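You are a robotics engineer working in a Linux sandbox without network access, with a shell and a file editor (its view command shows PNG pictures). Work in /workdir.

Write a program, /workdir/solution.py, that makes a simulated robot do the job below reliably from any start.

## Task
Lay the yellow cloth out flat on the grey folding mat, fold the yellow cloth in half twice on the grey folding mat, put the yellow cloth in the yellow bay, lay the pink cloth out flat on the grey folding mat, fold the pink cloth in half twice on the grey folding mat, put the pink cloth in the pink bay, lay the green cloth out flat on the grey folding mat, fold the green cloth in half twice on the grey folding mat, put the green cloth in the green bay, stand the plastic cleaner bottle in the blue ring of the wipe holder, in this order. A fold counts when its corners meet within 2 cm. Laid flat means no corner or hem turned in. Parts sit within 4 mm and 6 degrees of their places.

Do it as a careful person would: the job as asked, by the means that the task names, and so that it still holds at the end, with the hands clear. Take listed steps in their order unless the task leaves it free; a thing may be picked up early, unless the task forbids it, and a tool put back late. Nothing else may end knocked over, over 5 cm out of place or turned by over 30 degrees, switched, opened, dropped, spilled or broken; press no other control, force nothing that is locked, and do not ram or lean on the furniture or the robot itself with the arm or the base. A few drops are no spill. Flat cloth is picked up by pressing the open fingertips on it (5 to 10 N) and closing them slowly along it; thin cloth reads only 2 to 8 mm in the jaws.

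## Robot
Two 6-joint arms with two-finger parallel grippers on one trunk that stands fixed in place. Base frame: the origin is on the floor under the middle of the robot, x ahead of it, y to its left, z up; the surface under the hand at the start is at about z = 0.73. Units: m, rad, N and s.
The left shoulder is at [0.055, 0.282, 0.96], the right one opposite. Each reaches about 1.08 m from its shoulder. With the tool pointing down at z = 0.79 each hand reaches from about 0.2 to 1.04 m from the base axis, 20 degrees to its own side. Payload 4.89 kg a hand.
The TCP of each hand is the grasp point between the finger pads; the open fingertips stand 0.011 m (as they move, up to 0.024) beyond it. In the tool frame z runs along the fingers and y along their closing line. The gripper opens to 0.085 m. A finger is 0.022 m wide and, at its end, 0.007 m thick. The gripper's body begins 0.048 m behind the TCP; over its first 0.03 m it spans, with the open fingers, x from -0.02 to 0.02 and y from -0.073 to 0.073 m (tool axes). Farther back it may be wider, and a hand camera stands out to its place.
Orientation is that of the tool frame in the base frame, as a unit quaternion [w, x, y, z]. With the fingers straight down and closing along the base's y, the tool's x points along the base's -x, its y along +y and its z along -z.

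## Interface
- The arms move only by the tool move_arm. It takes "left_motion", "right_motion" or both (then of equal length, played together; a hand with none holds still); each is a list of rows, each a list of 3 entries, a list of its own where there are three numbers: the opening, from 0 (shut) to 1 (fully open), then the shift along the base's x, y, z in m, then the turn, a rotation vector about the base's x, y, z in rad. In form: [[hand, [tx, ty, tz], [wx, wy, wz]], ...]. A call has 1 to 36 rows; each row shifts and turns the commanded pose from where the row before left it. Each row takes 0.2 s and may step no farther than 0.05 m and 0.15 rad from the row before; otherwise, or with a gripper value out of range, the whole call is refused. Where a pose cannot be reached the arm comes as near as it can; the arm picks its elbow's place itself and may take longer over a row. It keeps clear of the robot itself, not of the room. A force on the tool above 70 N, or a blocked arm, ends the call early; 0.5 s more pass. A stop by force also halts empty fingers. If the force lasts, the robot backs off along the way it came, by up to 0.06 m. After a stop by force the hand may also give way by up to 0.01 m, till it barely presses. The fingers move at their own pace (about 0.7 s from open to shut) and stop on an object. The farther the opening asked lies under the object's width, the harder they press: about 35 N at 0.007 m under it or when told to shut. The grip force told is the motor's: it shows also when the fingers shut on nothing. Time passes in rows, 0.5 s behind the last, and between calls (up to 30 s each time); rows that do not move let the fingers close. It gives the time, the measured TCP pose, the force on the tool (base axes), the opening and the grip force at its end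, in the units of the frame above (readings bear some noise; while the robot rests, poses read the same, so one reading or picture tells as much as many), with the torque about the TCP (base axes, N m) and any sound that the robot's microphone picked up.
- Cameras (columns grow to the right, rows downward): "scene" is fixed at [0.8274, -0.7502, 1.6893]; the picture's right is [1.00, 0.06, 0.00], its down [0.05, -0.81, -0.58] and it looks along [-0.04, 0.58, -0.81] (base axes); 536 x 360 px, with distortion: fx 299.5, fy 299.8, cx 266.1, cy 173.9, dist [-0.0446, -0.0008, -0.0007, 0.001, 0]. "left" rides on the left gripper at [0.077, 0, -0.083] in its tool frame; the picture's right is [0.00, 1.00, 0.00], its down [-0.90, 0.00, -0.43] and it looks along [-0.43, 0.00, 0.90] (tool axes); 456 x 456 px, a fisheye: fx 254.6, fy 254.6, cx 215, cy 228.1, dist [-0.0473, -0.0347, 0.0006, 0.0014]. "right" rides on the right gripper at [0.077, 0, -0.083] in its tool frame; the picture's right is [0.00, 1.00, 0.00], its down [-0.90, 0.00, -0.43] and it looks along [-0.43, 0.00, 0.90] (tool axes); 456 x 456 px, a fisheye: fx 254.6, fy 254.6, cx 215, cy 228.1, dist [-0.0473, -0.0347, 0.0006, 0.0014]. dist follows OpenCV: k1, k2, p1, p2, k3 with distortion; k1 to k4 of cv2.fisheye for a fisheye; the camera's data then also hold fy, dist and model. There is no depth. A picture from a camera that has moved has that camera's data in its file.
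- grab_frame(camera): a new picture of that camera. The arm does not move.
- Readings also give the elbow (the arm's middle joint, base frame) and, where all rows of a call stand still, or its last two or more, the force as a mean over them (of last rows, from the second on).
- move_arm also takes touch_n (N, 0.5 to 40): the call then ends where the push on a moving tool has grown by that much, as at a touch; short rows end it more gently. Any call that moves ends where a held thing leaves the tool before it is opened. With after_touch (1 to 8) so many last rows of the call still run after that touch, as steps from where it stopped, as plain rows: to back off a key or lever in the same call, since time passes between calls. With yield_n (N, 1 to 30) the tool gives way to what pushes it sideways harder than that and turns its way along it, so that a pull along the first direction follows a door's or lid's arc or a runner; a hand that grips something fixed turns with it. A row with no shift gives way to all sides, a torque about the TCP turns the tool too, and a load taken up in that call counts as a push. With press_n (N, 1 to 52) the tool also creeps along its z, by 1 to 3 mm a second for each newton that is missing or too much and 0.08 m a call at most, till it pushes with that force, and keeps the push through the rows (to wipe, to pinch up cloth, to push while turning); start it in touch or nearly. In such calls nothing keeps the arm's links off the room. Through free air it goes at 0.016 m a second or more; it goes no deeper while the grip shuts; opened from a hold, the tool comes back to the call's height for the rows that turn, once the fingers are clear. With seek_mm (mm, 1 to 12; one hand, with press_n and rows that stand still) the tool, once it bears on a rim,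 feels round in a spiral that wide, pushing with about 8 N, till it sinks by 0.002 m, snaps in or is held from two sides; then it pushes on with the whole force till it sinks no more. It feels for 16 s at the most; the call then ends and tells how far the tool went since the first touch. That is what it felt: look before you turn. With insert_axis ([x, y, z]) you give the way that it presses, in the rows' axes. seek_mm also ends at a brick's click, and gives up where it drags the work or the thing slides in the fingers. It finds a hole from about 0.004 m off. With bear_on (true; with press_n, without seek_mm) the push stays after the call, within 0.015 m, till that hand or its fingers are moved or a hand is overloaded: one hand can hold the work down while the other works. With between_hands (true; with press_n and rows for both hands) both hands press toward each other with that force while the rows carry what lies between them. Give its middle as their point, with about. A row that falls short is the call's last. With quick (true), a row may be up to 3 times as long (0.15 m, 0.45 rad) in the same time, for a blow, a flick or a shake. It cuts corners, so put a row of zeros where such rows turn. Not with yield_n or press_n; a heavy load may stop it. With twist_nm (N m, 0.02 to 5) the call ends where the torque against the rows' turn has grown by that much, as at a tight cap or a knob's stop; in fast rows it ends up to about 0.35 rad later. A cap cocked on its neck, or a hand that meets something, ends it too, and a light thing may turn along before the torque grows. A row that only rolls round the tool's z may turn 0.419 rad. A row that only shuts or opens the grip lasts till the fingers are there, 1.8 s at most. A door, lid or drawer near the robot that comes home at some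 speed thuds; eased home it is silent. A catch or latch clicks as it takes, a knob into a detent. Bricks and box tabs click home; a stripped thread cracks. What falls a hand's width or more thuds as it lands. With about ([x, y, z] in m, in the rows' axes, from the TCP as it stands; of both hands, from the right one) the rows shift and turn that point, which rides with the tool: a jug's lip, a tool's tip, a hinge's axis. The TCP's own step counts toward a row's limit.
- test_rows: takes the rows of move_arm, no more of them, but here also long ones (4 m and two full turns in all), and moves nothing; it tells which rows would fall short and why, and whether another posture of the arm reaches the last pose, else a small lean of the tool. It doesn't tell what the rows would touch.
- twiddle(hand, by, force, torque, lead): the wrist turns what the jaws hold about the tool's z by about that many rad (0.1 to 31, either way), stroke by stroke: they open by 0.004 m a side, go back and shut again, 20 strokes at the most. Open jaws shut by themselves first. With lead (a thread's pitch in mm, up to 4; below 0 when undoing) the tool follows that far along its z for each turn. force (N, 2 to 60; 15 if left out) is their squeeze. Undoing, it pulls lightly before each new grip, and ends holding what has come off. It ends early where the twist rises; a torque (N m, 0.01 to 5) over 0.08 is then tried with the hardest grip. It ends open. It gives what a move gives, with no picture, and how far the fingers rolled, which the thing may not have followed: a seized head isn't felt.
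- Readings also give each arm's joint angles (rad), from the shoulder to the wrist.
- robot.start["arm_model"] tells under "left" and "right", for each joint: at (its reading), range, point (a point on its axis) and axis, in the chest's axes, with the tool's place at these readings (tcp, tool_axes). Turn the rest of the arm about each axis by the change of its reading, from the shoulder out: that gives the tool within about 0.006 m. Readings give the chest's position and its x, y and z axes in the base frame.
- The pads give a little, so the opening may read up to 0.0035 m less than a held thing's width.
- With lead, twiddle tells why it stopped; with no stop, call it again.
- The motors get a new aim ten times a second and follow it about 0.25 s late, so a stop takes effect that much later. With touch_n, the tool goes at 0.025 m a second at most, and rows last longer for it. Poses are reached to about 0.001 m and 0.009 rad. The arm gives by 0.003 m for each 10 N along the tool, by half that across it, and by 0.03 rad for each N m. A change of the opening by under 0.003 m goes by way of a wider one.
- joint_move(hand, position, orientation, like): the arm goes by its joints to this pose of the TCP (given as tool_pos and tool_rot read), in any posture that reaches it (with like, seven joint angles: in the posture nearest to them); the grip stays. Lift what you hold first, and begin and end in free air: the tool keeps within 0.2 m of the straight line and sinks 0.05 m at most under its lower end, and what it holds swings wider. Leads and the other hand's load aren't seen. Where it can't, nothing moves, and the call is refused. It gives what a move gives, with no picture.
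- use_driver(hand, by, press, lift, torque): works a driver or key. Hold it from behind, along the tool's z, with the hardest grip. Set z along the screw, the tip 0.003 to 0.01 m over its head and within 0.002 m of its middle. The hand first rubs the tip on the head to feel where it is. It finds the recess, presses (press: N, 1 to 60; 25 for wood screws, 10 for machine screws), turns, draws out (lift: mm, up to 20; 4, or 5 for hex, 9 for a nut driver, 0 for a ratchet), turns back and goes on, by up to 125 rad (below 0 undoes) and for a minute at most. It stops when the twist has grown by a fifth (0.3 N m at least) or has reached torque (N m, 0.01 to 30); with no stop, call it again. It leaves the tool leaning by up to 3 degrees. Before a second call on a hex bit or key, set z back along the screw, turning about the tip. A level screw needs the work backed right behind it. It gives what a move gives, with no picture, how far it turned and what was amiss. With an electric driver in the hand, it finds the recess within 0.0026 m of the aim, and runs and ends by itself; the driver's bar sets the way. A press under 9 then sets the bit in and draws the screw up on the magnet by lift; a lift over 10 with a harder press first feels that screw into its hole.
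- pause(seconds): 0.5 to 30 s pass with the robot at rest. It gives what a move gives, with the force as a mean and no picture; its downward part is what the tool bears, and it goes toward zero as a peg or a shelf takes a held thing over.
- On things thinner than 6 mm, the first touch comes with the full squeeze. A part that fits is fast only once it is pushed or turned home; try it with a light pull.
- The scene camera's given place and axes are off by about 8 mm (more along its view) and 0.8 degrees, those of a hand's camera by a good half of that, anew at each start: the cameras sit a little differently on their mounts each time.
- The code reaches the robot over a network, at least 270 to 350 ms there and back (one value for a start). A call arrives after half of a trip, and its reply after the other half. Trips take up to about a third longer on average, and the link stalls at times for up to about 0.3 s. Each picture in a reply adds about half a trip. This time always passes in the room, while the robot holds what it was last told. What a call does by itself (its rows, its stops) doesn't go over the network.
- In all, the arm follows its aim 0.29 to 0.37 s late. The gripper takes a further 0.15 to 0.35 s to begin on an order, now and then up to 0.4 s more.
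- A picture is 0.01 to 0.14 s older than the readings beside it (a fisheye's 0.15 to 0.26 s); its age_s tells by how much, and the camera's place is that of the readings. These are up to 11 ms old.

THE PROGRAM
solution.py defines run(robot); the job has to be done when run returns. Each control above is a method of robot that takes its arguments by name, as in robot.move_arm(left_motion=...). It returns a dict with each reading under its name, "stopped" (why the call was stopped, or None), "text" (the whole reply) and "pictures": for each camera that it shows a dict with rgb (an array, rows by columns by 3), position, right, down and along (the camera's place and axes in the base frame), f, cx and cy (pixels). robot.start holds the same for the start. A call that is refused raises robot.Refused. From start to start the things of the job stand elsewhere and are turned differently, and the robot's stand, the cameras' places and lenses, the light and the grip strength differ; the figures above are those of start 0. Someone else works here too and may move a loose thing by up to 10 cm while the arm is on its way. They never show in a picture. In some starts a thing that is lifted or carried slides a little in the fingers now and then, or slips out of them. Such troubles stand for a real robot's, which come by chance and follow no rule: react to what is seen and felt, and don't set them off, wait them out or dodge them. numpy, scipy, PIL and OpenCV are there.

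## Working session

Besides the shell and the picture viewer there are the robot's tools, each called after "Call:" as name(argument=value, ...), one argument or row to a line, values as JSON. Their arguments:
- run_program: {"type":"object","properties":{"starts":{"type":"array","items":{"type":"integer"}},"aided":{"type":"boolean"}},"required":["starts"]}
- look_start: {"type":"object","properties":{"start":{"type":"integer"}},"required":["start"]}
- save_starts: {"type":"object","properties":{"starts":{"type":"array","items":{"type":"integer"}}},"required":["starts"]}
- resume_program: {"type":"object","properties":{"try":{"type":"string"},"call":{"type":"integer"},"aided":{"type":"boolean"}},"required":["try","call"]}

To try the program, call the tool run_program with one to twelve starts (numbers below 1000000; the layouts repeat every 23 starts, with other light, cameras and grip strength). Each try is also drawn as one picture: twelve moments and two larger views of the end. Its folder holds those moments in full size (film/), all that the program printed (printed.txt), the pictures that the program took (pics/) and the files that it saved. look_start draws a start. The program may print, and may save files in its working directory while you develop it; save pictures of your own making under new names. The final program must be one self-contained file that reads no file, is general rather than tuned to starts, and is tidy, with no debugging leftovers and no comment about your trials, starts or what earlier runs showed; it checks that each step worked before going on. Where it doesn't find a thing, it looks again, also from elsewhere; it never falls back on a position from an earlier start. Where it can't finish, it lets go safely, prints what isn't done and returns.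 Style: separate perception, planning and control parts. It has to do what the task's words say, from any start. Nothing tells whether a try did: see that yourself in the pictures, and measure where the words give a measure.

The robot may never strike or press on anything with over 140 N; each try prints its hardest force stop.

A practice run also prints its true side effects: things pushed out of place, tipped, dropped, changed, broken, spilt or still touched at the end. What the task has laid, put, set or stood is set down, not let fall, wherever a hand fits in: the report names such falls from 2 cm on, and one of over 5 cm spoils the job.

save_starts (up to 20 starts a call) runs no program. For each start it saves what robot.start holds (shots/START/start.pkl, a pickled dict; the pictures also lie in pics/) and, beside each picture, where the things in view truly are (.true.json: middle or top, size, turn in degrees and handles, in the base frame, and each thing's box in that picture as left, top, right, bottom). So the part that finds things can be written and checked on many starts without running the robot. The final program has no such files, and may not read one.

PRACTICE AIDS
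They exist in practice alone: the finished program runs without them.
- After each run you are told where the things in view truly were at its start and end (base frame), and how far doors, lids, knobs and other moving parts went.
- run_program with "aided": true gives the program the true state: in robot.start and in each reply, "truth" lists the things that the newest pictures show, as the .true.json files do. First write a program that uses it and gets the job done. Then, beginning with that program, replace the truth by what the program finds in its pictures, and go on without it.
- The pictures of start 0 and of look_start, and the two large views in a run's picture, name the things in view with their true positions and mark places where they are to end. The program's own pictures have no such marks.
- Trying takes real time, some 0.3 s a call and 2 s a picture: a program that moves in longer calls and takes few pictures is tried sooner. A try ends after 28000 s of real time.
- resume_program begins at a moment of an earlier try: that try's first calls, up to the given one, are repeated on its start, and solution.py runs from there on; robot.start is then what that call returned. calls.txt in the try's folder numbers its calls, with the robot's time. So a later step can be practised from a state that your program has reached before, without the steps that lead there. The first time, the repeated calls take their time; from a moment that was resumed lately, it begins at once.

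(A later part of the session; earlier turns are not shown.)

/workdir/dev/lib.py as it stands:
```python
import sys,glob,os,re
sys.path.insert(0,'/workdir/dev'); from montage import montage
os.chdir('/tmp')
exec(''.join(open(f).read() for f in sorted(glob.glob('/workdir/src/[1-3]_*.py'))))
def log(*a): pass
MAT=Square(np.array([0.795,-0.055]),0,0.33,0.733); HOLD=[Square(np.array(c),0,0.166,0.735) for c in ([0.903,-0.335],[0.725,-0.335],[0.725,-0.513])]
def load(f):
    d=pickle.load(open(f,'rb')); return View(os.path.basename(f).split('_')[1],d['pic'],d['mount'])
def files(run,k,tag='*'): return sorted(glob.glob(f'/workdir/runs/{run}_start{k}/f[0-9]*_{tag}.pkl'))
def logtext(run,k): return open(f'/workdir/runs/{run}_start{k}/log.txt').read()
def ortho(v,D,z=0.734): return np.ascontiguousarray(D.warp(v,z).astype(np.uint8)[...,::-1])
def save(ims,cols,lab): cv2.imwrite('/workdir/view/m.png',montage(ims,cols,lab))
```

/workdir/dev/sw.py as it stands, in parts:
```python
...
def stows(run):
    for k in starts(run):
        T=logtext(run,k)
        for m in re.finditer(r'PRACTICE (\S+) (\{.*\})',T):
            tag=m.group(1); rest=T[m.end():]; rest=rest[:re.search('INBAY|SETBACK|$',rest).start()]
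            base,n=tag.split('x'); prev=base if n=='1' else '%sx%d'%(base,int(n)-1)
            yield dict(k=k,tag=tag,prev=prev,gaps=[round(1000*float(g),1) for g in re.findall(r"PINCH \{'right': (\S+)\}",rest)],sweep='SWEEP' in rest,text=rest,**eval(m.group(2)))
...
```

View /workdir/view/m.png

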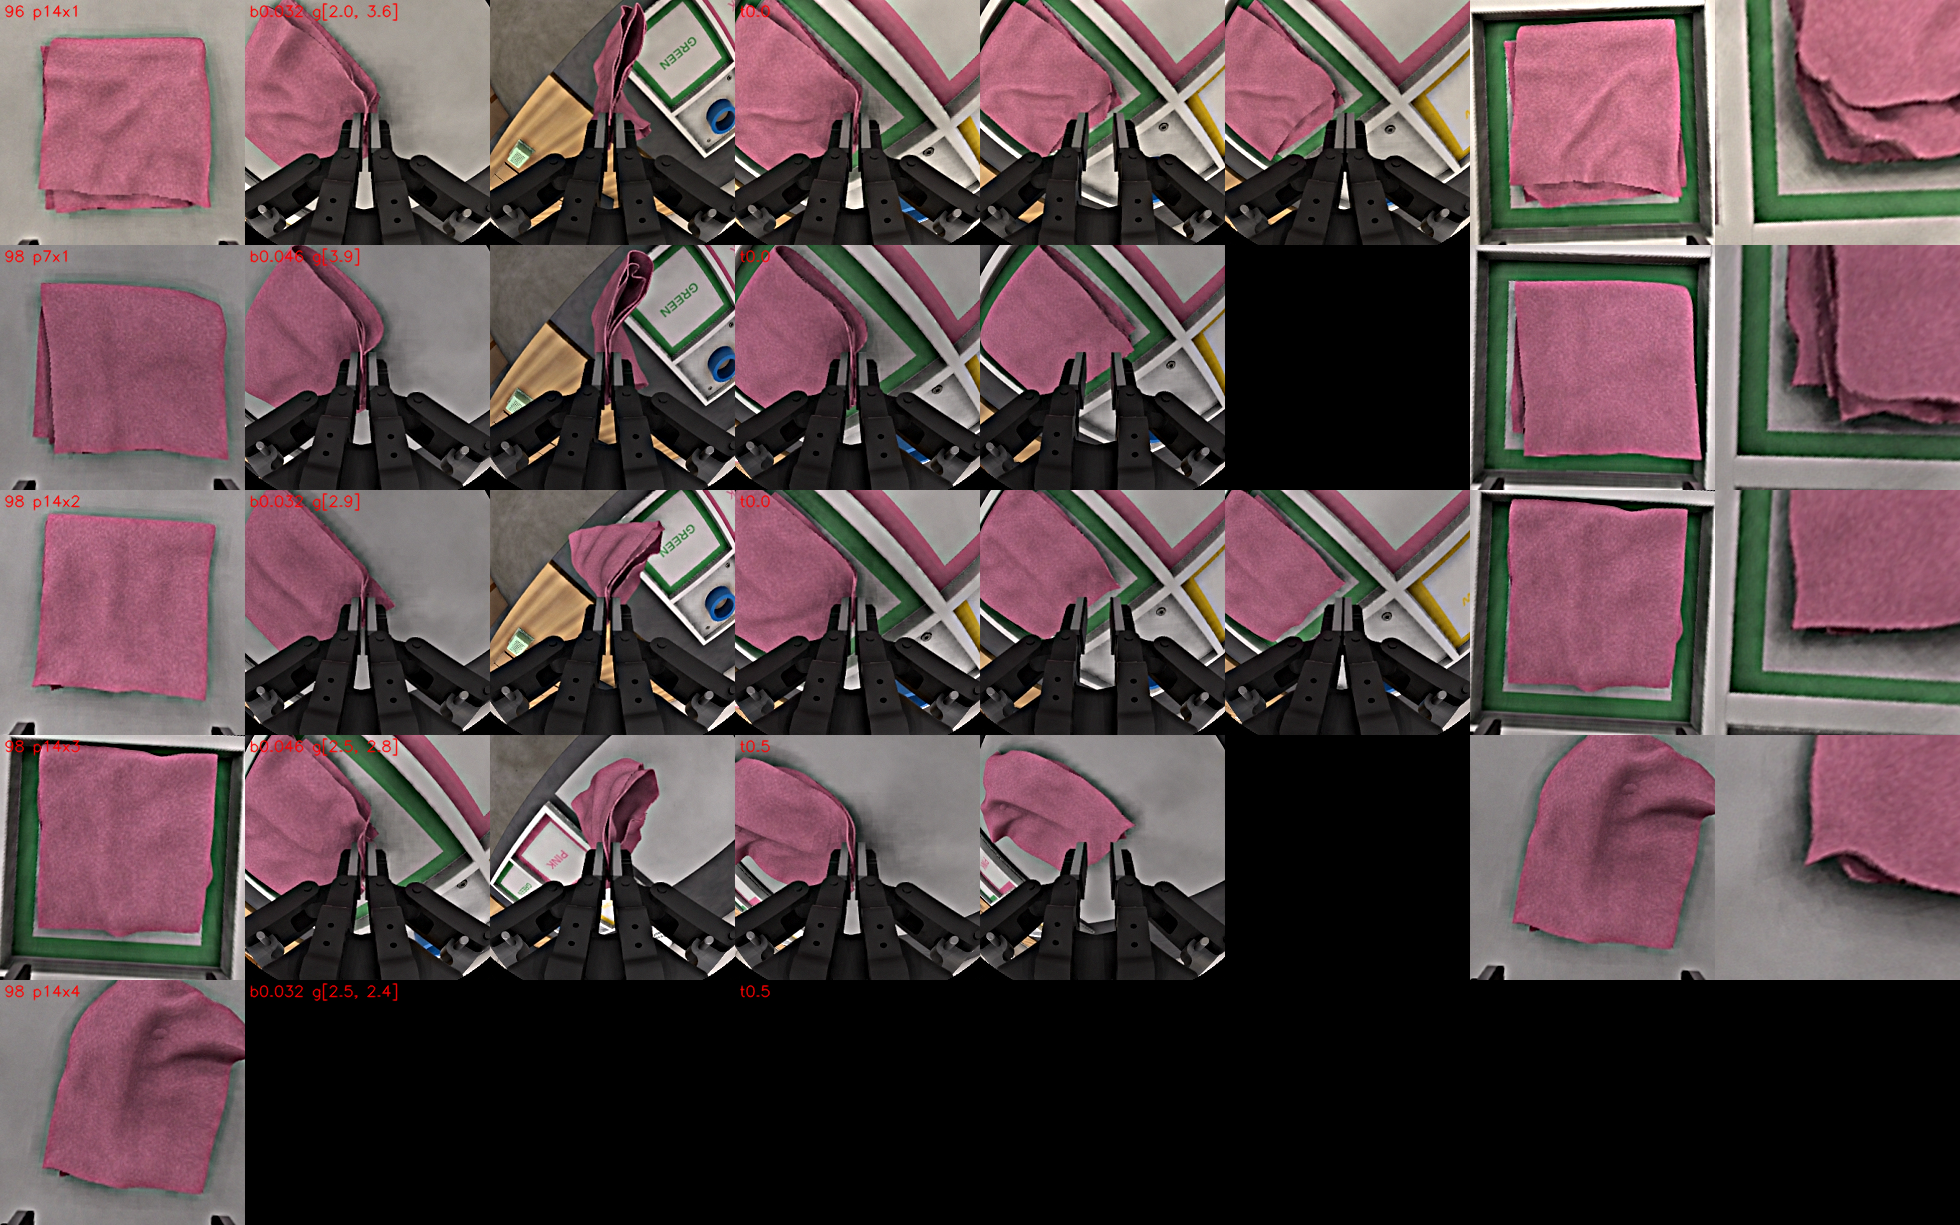

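```bash
cd /workdir; python3 dev/sw.py 019 C 5 12 245; cp view/m.png view/m2.png; python3 dev/sw.py 019 H 0 7 200
```

```text
(no output)
```

View /workdir/view/m2.png

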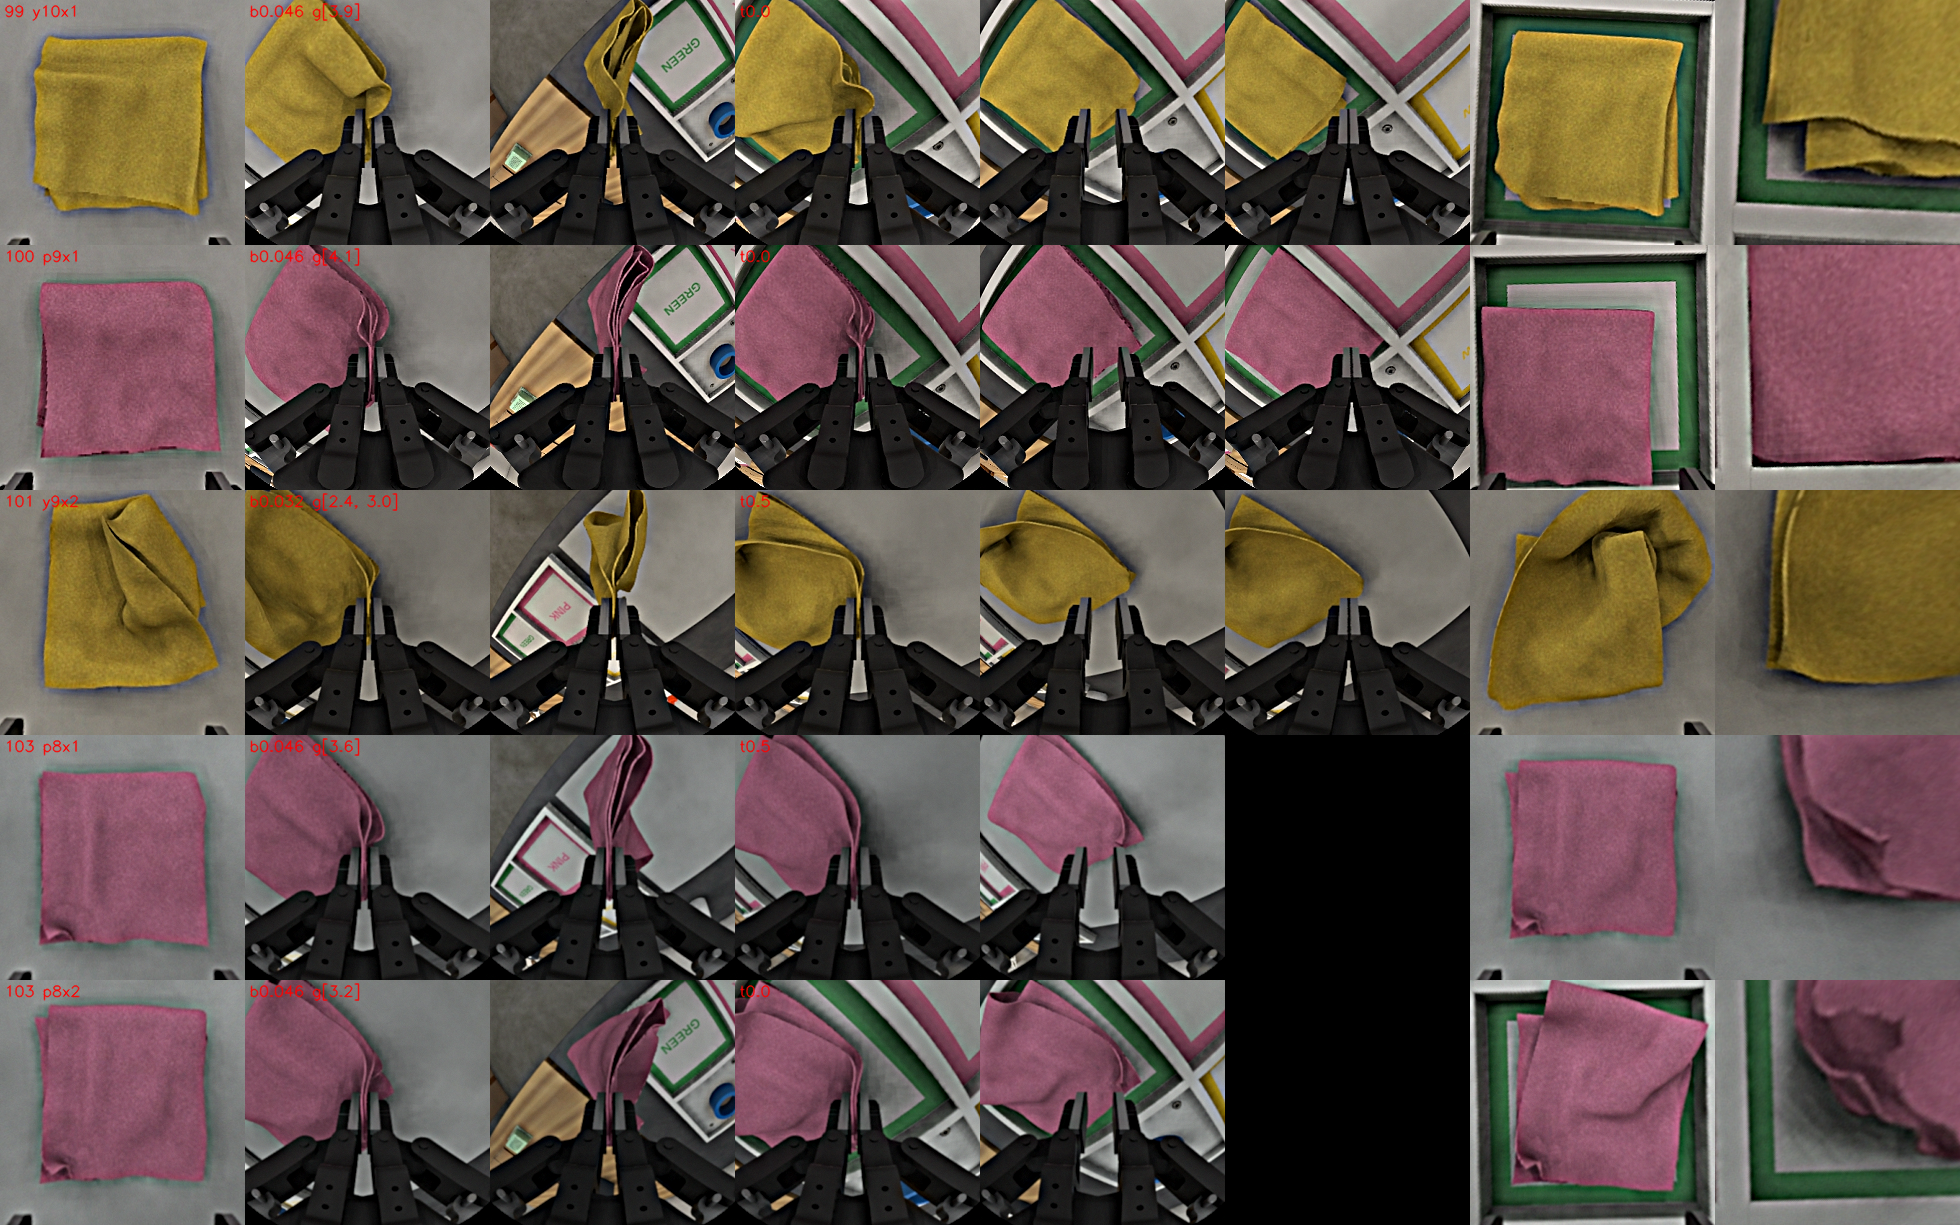

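View /workdir/view/m.png

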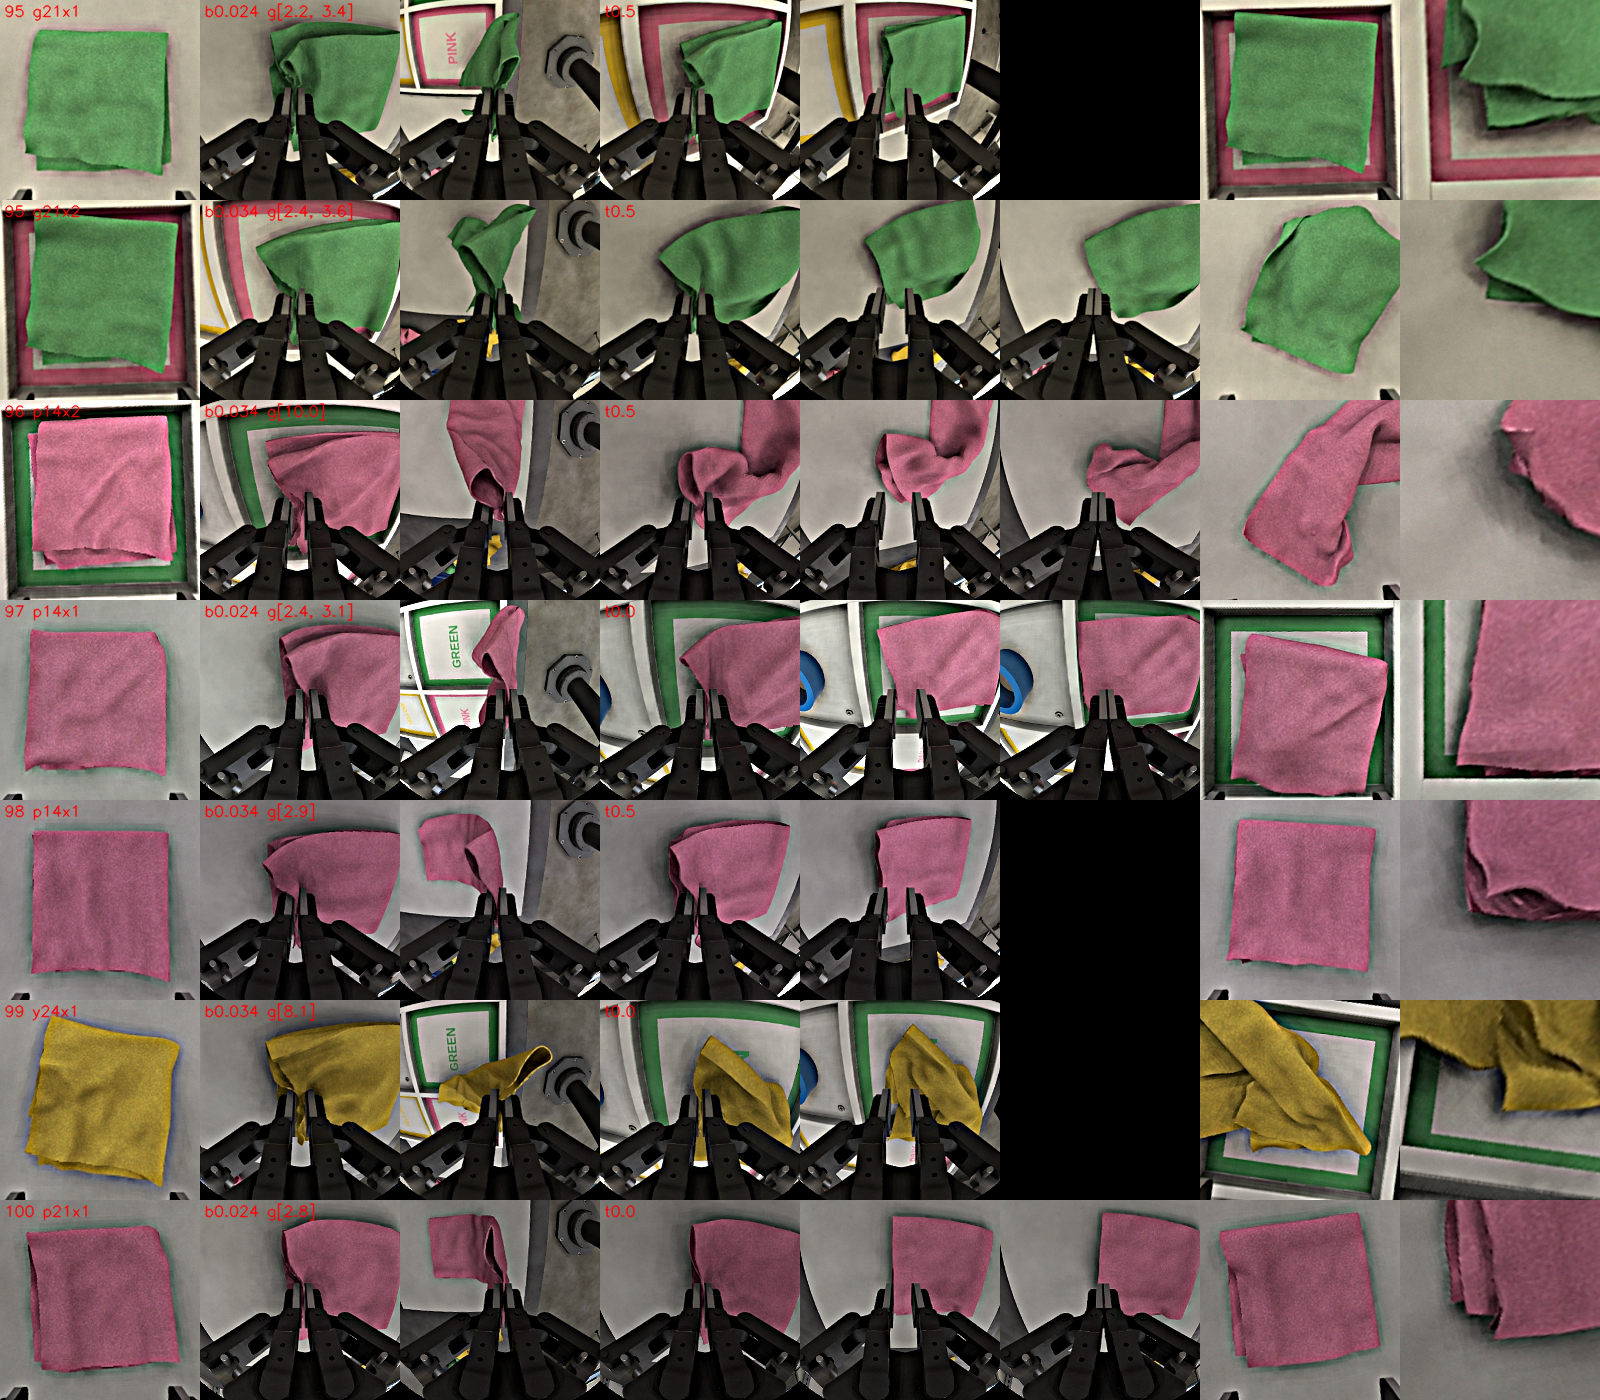

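```bash
cd /workdir
python3 - <<'EOF'
import sys; sys.argv=['x']
exec(open('/workdir/dev/sw.py').read().split("if __name__")[0])
for r in stows('019'):
    g=re.findall(r"right .* F (\[.*?\]) gap (\S+) (\S+)",r['text'])
    seq=[(round(1000*float(a),1),round(float(b))) for _,a,b in g if float(a)<0.012 and float(a)>0.001]
    print(r['k'],r['tag'],r['hold'],r['bite'],seq)
EOF
grep -A42 "PRACTICE p7x1" runs/019_start98/log.txt | cut -c1-200
```

```text
95 g21x1 H 0.024 [(3.3, 10), (3.3, 8), (2.2, 38), (3.4, 39), (3.4, 39), (3.4, 38), (3.4, 39)]
95 g21x2 H 0.034 [(4.9, 6), (2.4, 39), (8.0, 10), (6.7, 6), (3.6, 14), (3.0, 12), (3.9, 15)]
96 p14x1 C 0.032 [(2.5, 21), (2.0, 21), (3.6, 21), (3.6, 21), (3.6, 21), (3.6, 21)]
96 p14x2 H 0.034 [(10.0, 20), (10.0, 20), (9.5, 19), (9.5, 19)]
97 p14x1 H 0.024 [(2.4, 36), (2.4, 36), (3.6, 36), (3.1, 36), (3.1, 35), (3.1, 36)]
98 p7x1 C 0.046 [(3.9, 42), (3.9, 42), (3.9, 42), (3.9, 42)]
98 p14x1 H 0.034 [(2.9, 42), (2.9, 42), (2.9, 42), (2.9, 42)]
98 p14x2 C 0.032 [(2.9, 42), (2.9, 41), (2.9, 42), (2.9, 42)]
98 p14x3 C 0.046 [(2.5, 41), (2.5, 40), (3.4, 15), (3.4, 13), (2.8, 42), (2.8, 41), (2.8, 41)]
98 p14x4 C 0.032 [(2.5, 41), (2.5, 42), (2.4, 42), (2.4, 42)]
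99 y10x1 C 0.046 [(5.0, 6), (5.0, 6), (3.9, 40), (3.9, 39), (3.9, 39)]
99 y24x1 H 0.034 [(8.6, 39), (8.1, 39), (2.7, 18), (3.3, 18)]
100 p9x1 C 0.046 [(4.1, 24), (4.1, 25), (4.1, 24), (4.8, 24)]
100 p21x1 H 0.024 [(6.6, 10), (2.8, 28), (2.4, 28), (2.4, 28)]
101 y9x1 H 0.034 [(7.2, 18), (7.2, 18), (6.7, 16), (6.7, 16)]
101 y9x2 C 0.032 [(2.4, 44), (2.4, 44), (3.0, 44), (3.0, 44), (3.0, 44), (2.3, 44)]
101 y22x1 H 0.034 [(5.4, 9), (4.8, 6), (2.8, 18), (2.8, 18), (2.8, 18)]
102 p8x1 H 0.034 [(6.0, 34), (6.0, 34), (5.1, 29), (5.7, 31)]
102 p16x1 H 0.024 [(3.1, 42), (3.1, 42), (3.1, 42), (3.1, 42)]
102 p16x2 H 0.034 [(3.9, 10), (3.9, 8), (2.7, 33), (2.7, 32), (2.7, 32)]
102 p16x3 H 0.028 [(3.7, 42), (2.9, 42), (3.0, 42), (3.0, 42)]
103 p8x1 C 0.046 [(4.0, 11), (4.0, 11), (3.6, 35), (3.6, 35), (3.9, 35)]
103 p8x2 C 0.046 [(3.2, 35), (3.2, 35), (3.2, 35), (3.2, 35)]
104 p15x1 H 0.034 [(6.1, 4), (5.7, 4), (3.1, 22), (3.1, 22), (3.1, 22)]
105 p6x1 H 0.034 [(6.2, 14), (4.2, 34), (4.2, 34), (4.2, 34)]
106 g20x1 H 0.024 [(3.1, 10), (3.1, 10), (2.8, 34), (2.8, 35), (2.8, 35)]
PRACTICE p7x1 {'hold': 'C', 'bite': 0.046, 'tilt': 0.0, 'bay': True}
t 225.3 real 1110 rows 15 {} []
     left [0.5995, 0.3799, 1.0111] err [-0.5, -0.1, 0.1] yaw 0.00 lean 0.00 F [0.1, 0.4, -0.6] gap 0.0851 0.0
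     right [0.8133, 0.0021, 0.7571] err [-0.6, 0.2, -0.9] yaw -0.76 lean 0.06 F [-0.1, -0.5, -0.6] gap 0.0532 0.2
t 228.9 real 1134 rows 13 {'press_n': 9.0} []
     right [0.7971, -0.0157, 0.7599] err [1.4, 1.7, 1.9] yaw -0.76 lean 0.06 F [2.2, 2.8, 8.4] gap 0.0039 41.7
t 230.3 real 1143 rows 2 {} []
     right [0.7966, -0.0164, 0.7603] err [-0.5, -0.7, -0.1] yaw -0.76 lean 0.06 F [2.1, 0.6, 4.8] gap 0.0039 42.1
PINCH {'right': 0.0039}
look 29 right ap7x1
t 237.0 real 1191 rows 26 {} []
     right [0.652, -0.5893, 0.9463] err [-1.4, -1.0, -3.1] yaw -0.78 lean 0.06 F [-0.3, -0.7, 0.8] gap 0.0039 41.9
look 30 right bp7x1
look 31 scene sp7x1
t 241.6 real 1229 rows 13 {} []
     right [0.7578, -0.483, 0.7656] err [0.5, 0.5, 1.6] yaw -0.78 lean 0.00 F [-0.2, -0.8, 2.7] gap 0.0039 41.6
look 32 right cp7x1
t 245.1 real 1247 rows 10 {} []
     right [0.758, -0.4836, 0.8068] err [0.2, -0.5, -0.5] yaw -0.78 lean 0.00 F [0.5, -0.3, 0.1] gap 0.0182 0.1
look 33 right dp7x1
t 247.4 real 1252 rows 1 {} []
     right [0.7578, -0.4829, 0.8338] err [-0.2, 0.7, -0.3] yaw -0.78 lean 0.00 F [0.6, -0.2, 0.1] gap 0.0852 0.1
LOOSE p7x1 [-0.9998, 0.0197] [0.7209, 0.6931] [0.726, -0.5151]
t 250.0 real 1256 rows 8 {} []
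     left [0.6006, 0.3799, 1.0112] err [0.6, -0.1, 0.2] yaw 0.00 lean 0.00 F [0.0, -0.5, 0.7] gap 0.0851 0.1
     right [0.7758, -0.5157, 0.8112] err [-0.2, -0.6, 0.2] yaw 0.00 lean 0.00 F [-0.8, 0.2, 0.3] gap 0.0852 0.0
look 34 right lbayp7x1
t 255.7 real 1266 rows 21 {} []
     left [0.6005, 0.3799, 1.0112] err [0.5, -0.1, 0.2] yaw 0.00 lean 0.00 F [-0.1, -0.1, -0.4] gap 0.0851 0.0
     right [0.7703, -0.4723, 0.8259] err [-0.2, -0.0, -0.4] yaw -2.38 lean 0.35 F [0.1, 0.0, -0.3] gap 0.0852 0.0
t 257.3 real 1268 rows 3 {} []
     right [0.7704, -0.4722, 0.7863] err [-0.1, 0.1, -0.0] yaw -2.38 lean 0.35 F [-0.2, -0.2, 0.6] gap 0.0852 0.0
look 35 right kbayp7x1
t 259.2 real 1273 rows 2 {} []
     right [0.7706, -0.4723, 0.8466] err [0.1, -0.0, 0.3] yaw -2.38 lean 0.35 F [1.4, -0.2, 0.3] gap 0.0852 0.2
t 264.4 real 1279 rows 21 {} []
     left [0.6005, 0.38, 1.0111] err [0.5, 0.0, 0.1] yaw 0.00 lean 0.00 F [0.1, 0.0, 0.4] gap 0.0851 0.1
     right [0.727, -0.4451, 0.976] err [1.0, -0.0, 0.0] yaw 0.00 lean 0.00 F [0.3, -0.6, 0.5] gap 0.0852 0.1
look 36 right p7x1
t 267.2 real 1285 rows 6 {} []
     left [0.6006, 0.3798, 1.0111] err [0.6, -0.2, 0.1] yaw 0.00 lean 0.00 F [0.2, -1.3, -1.2] gap 0.0851 0.1
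     right [0.7263, -0.5846, 0.9773] err [0.3, 0.5, 1.3] yaw 0.00 lean 0.00 F [1.0, -0.7, 0.2] gap 0.0852 0.0
look 37 right p7x1
```

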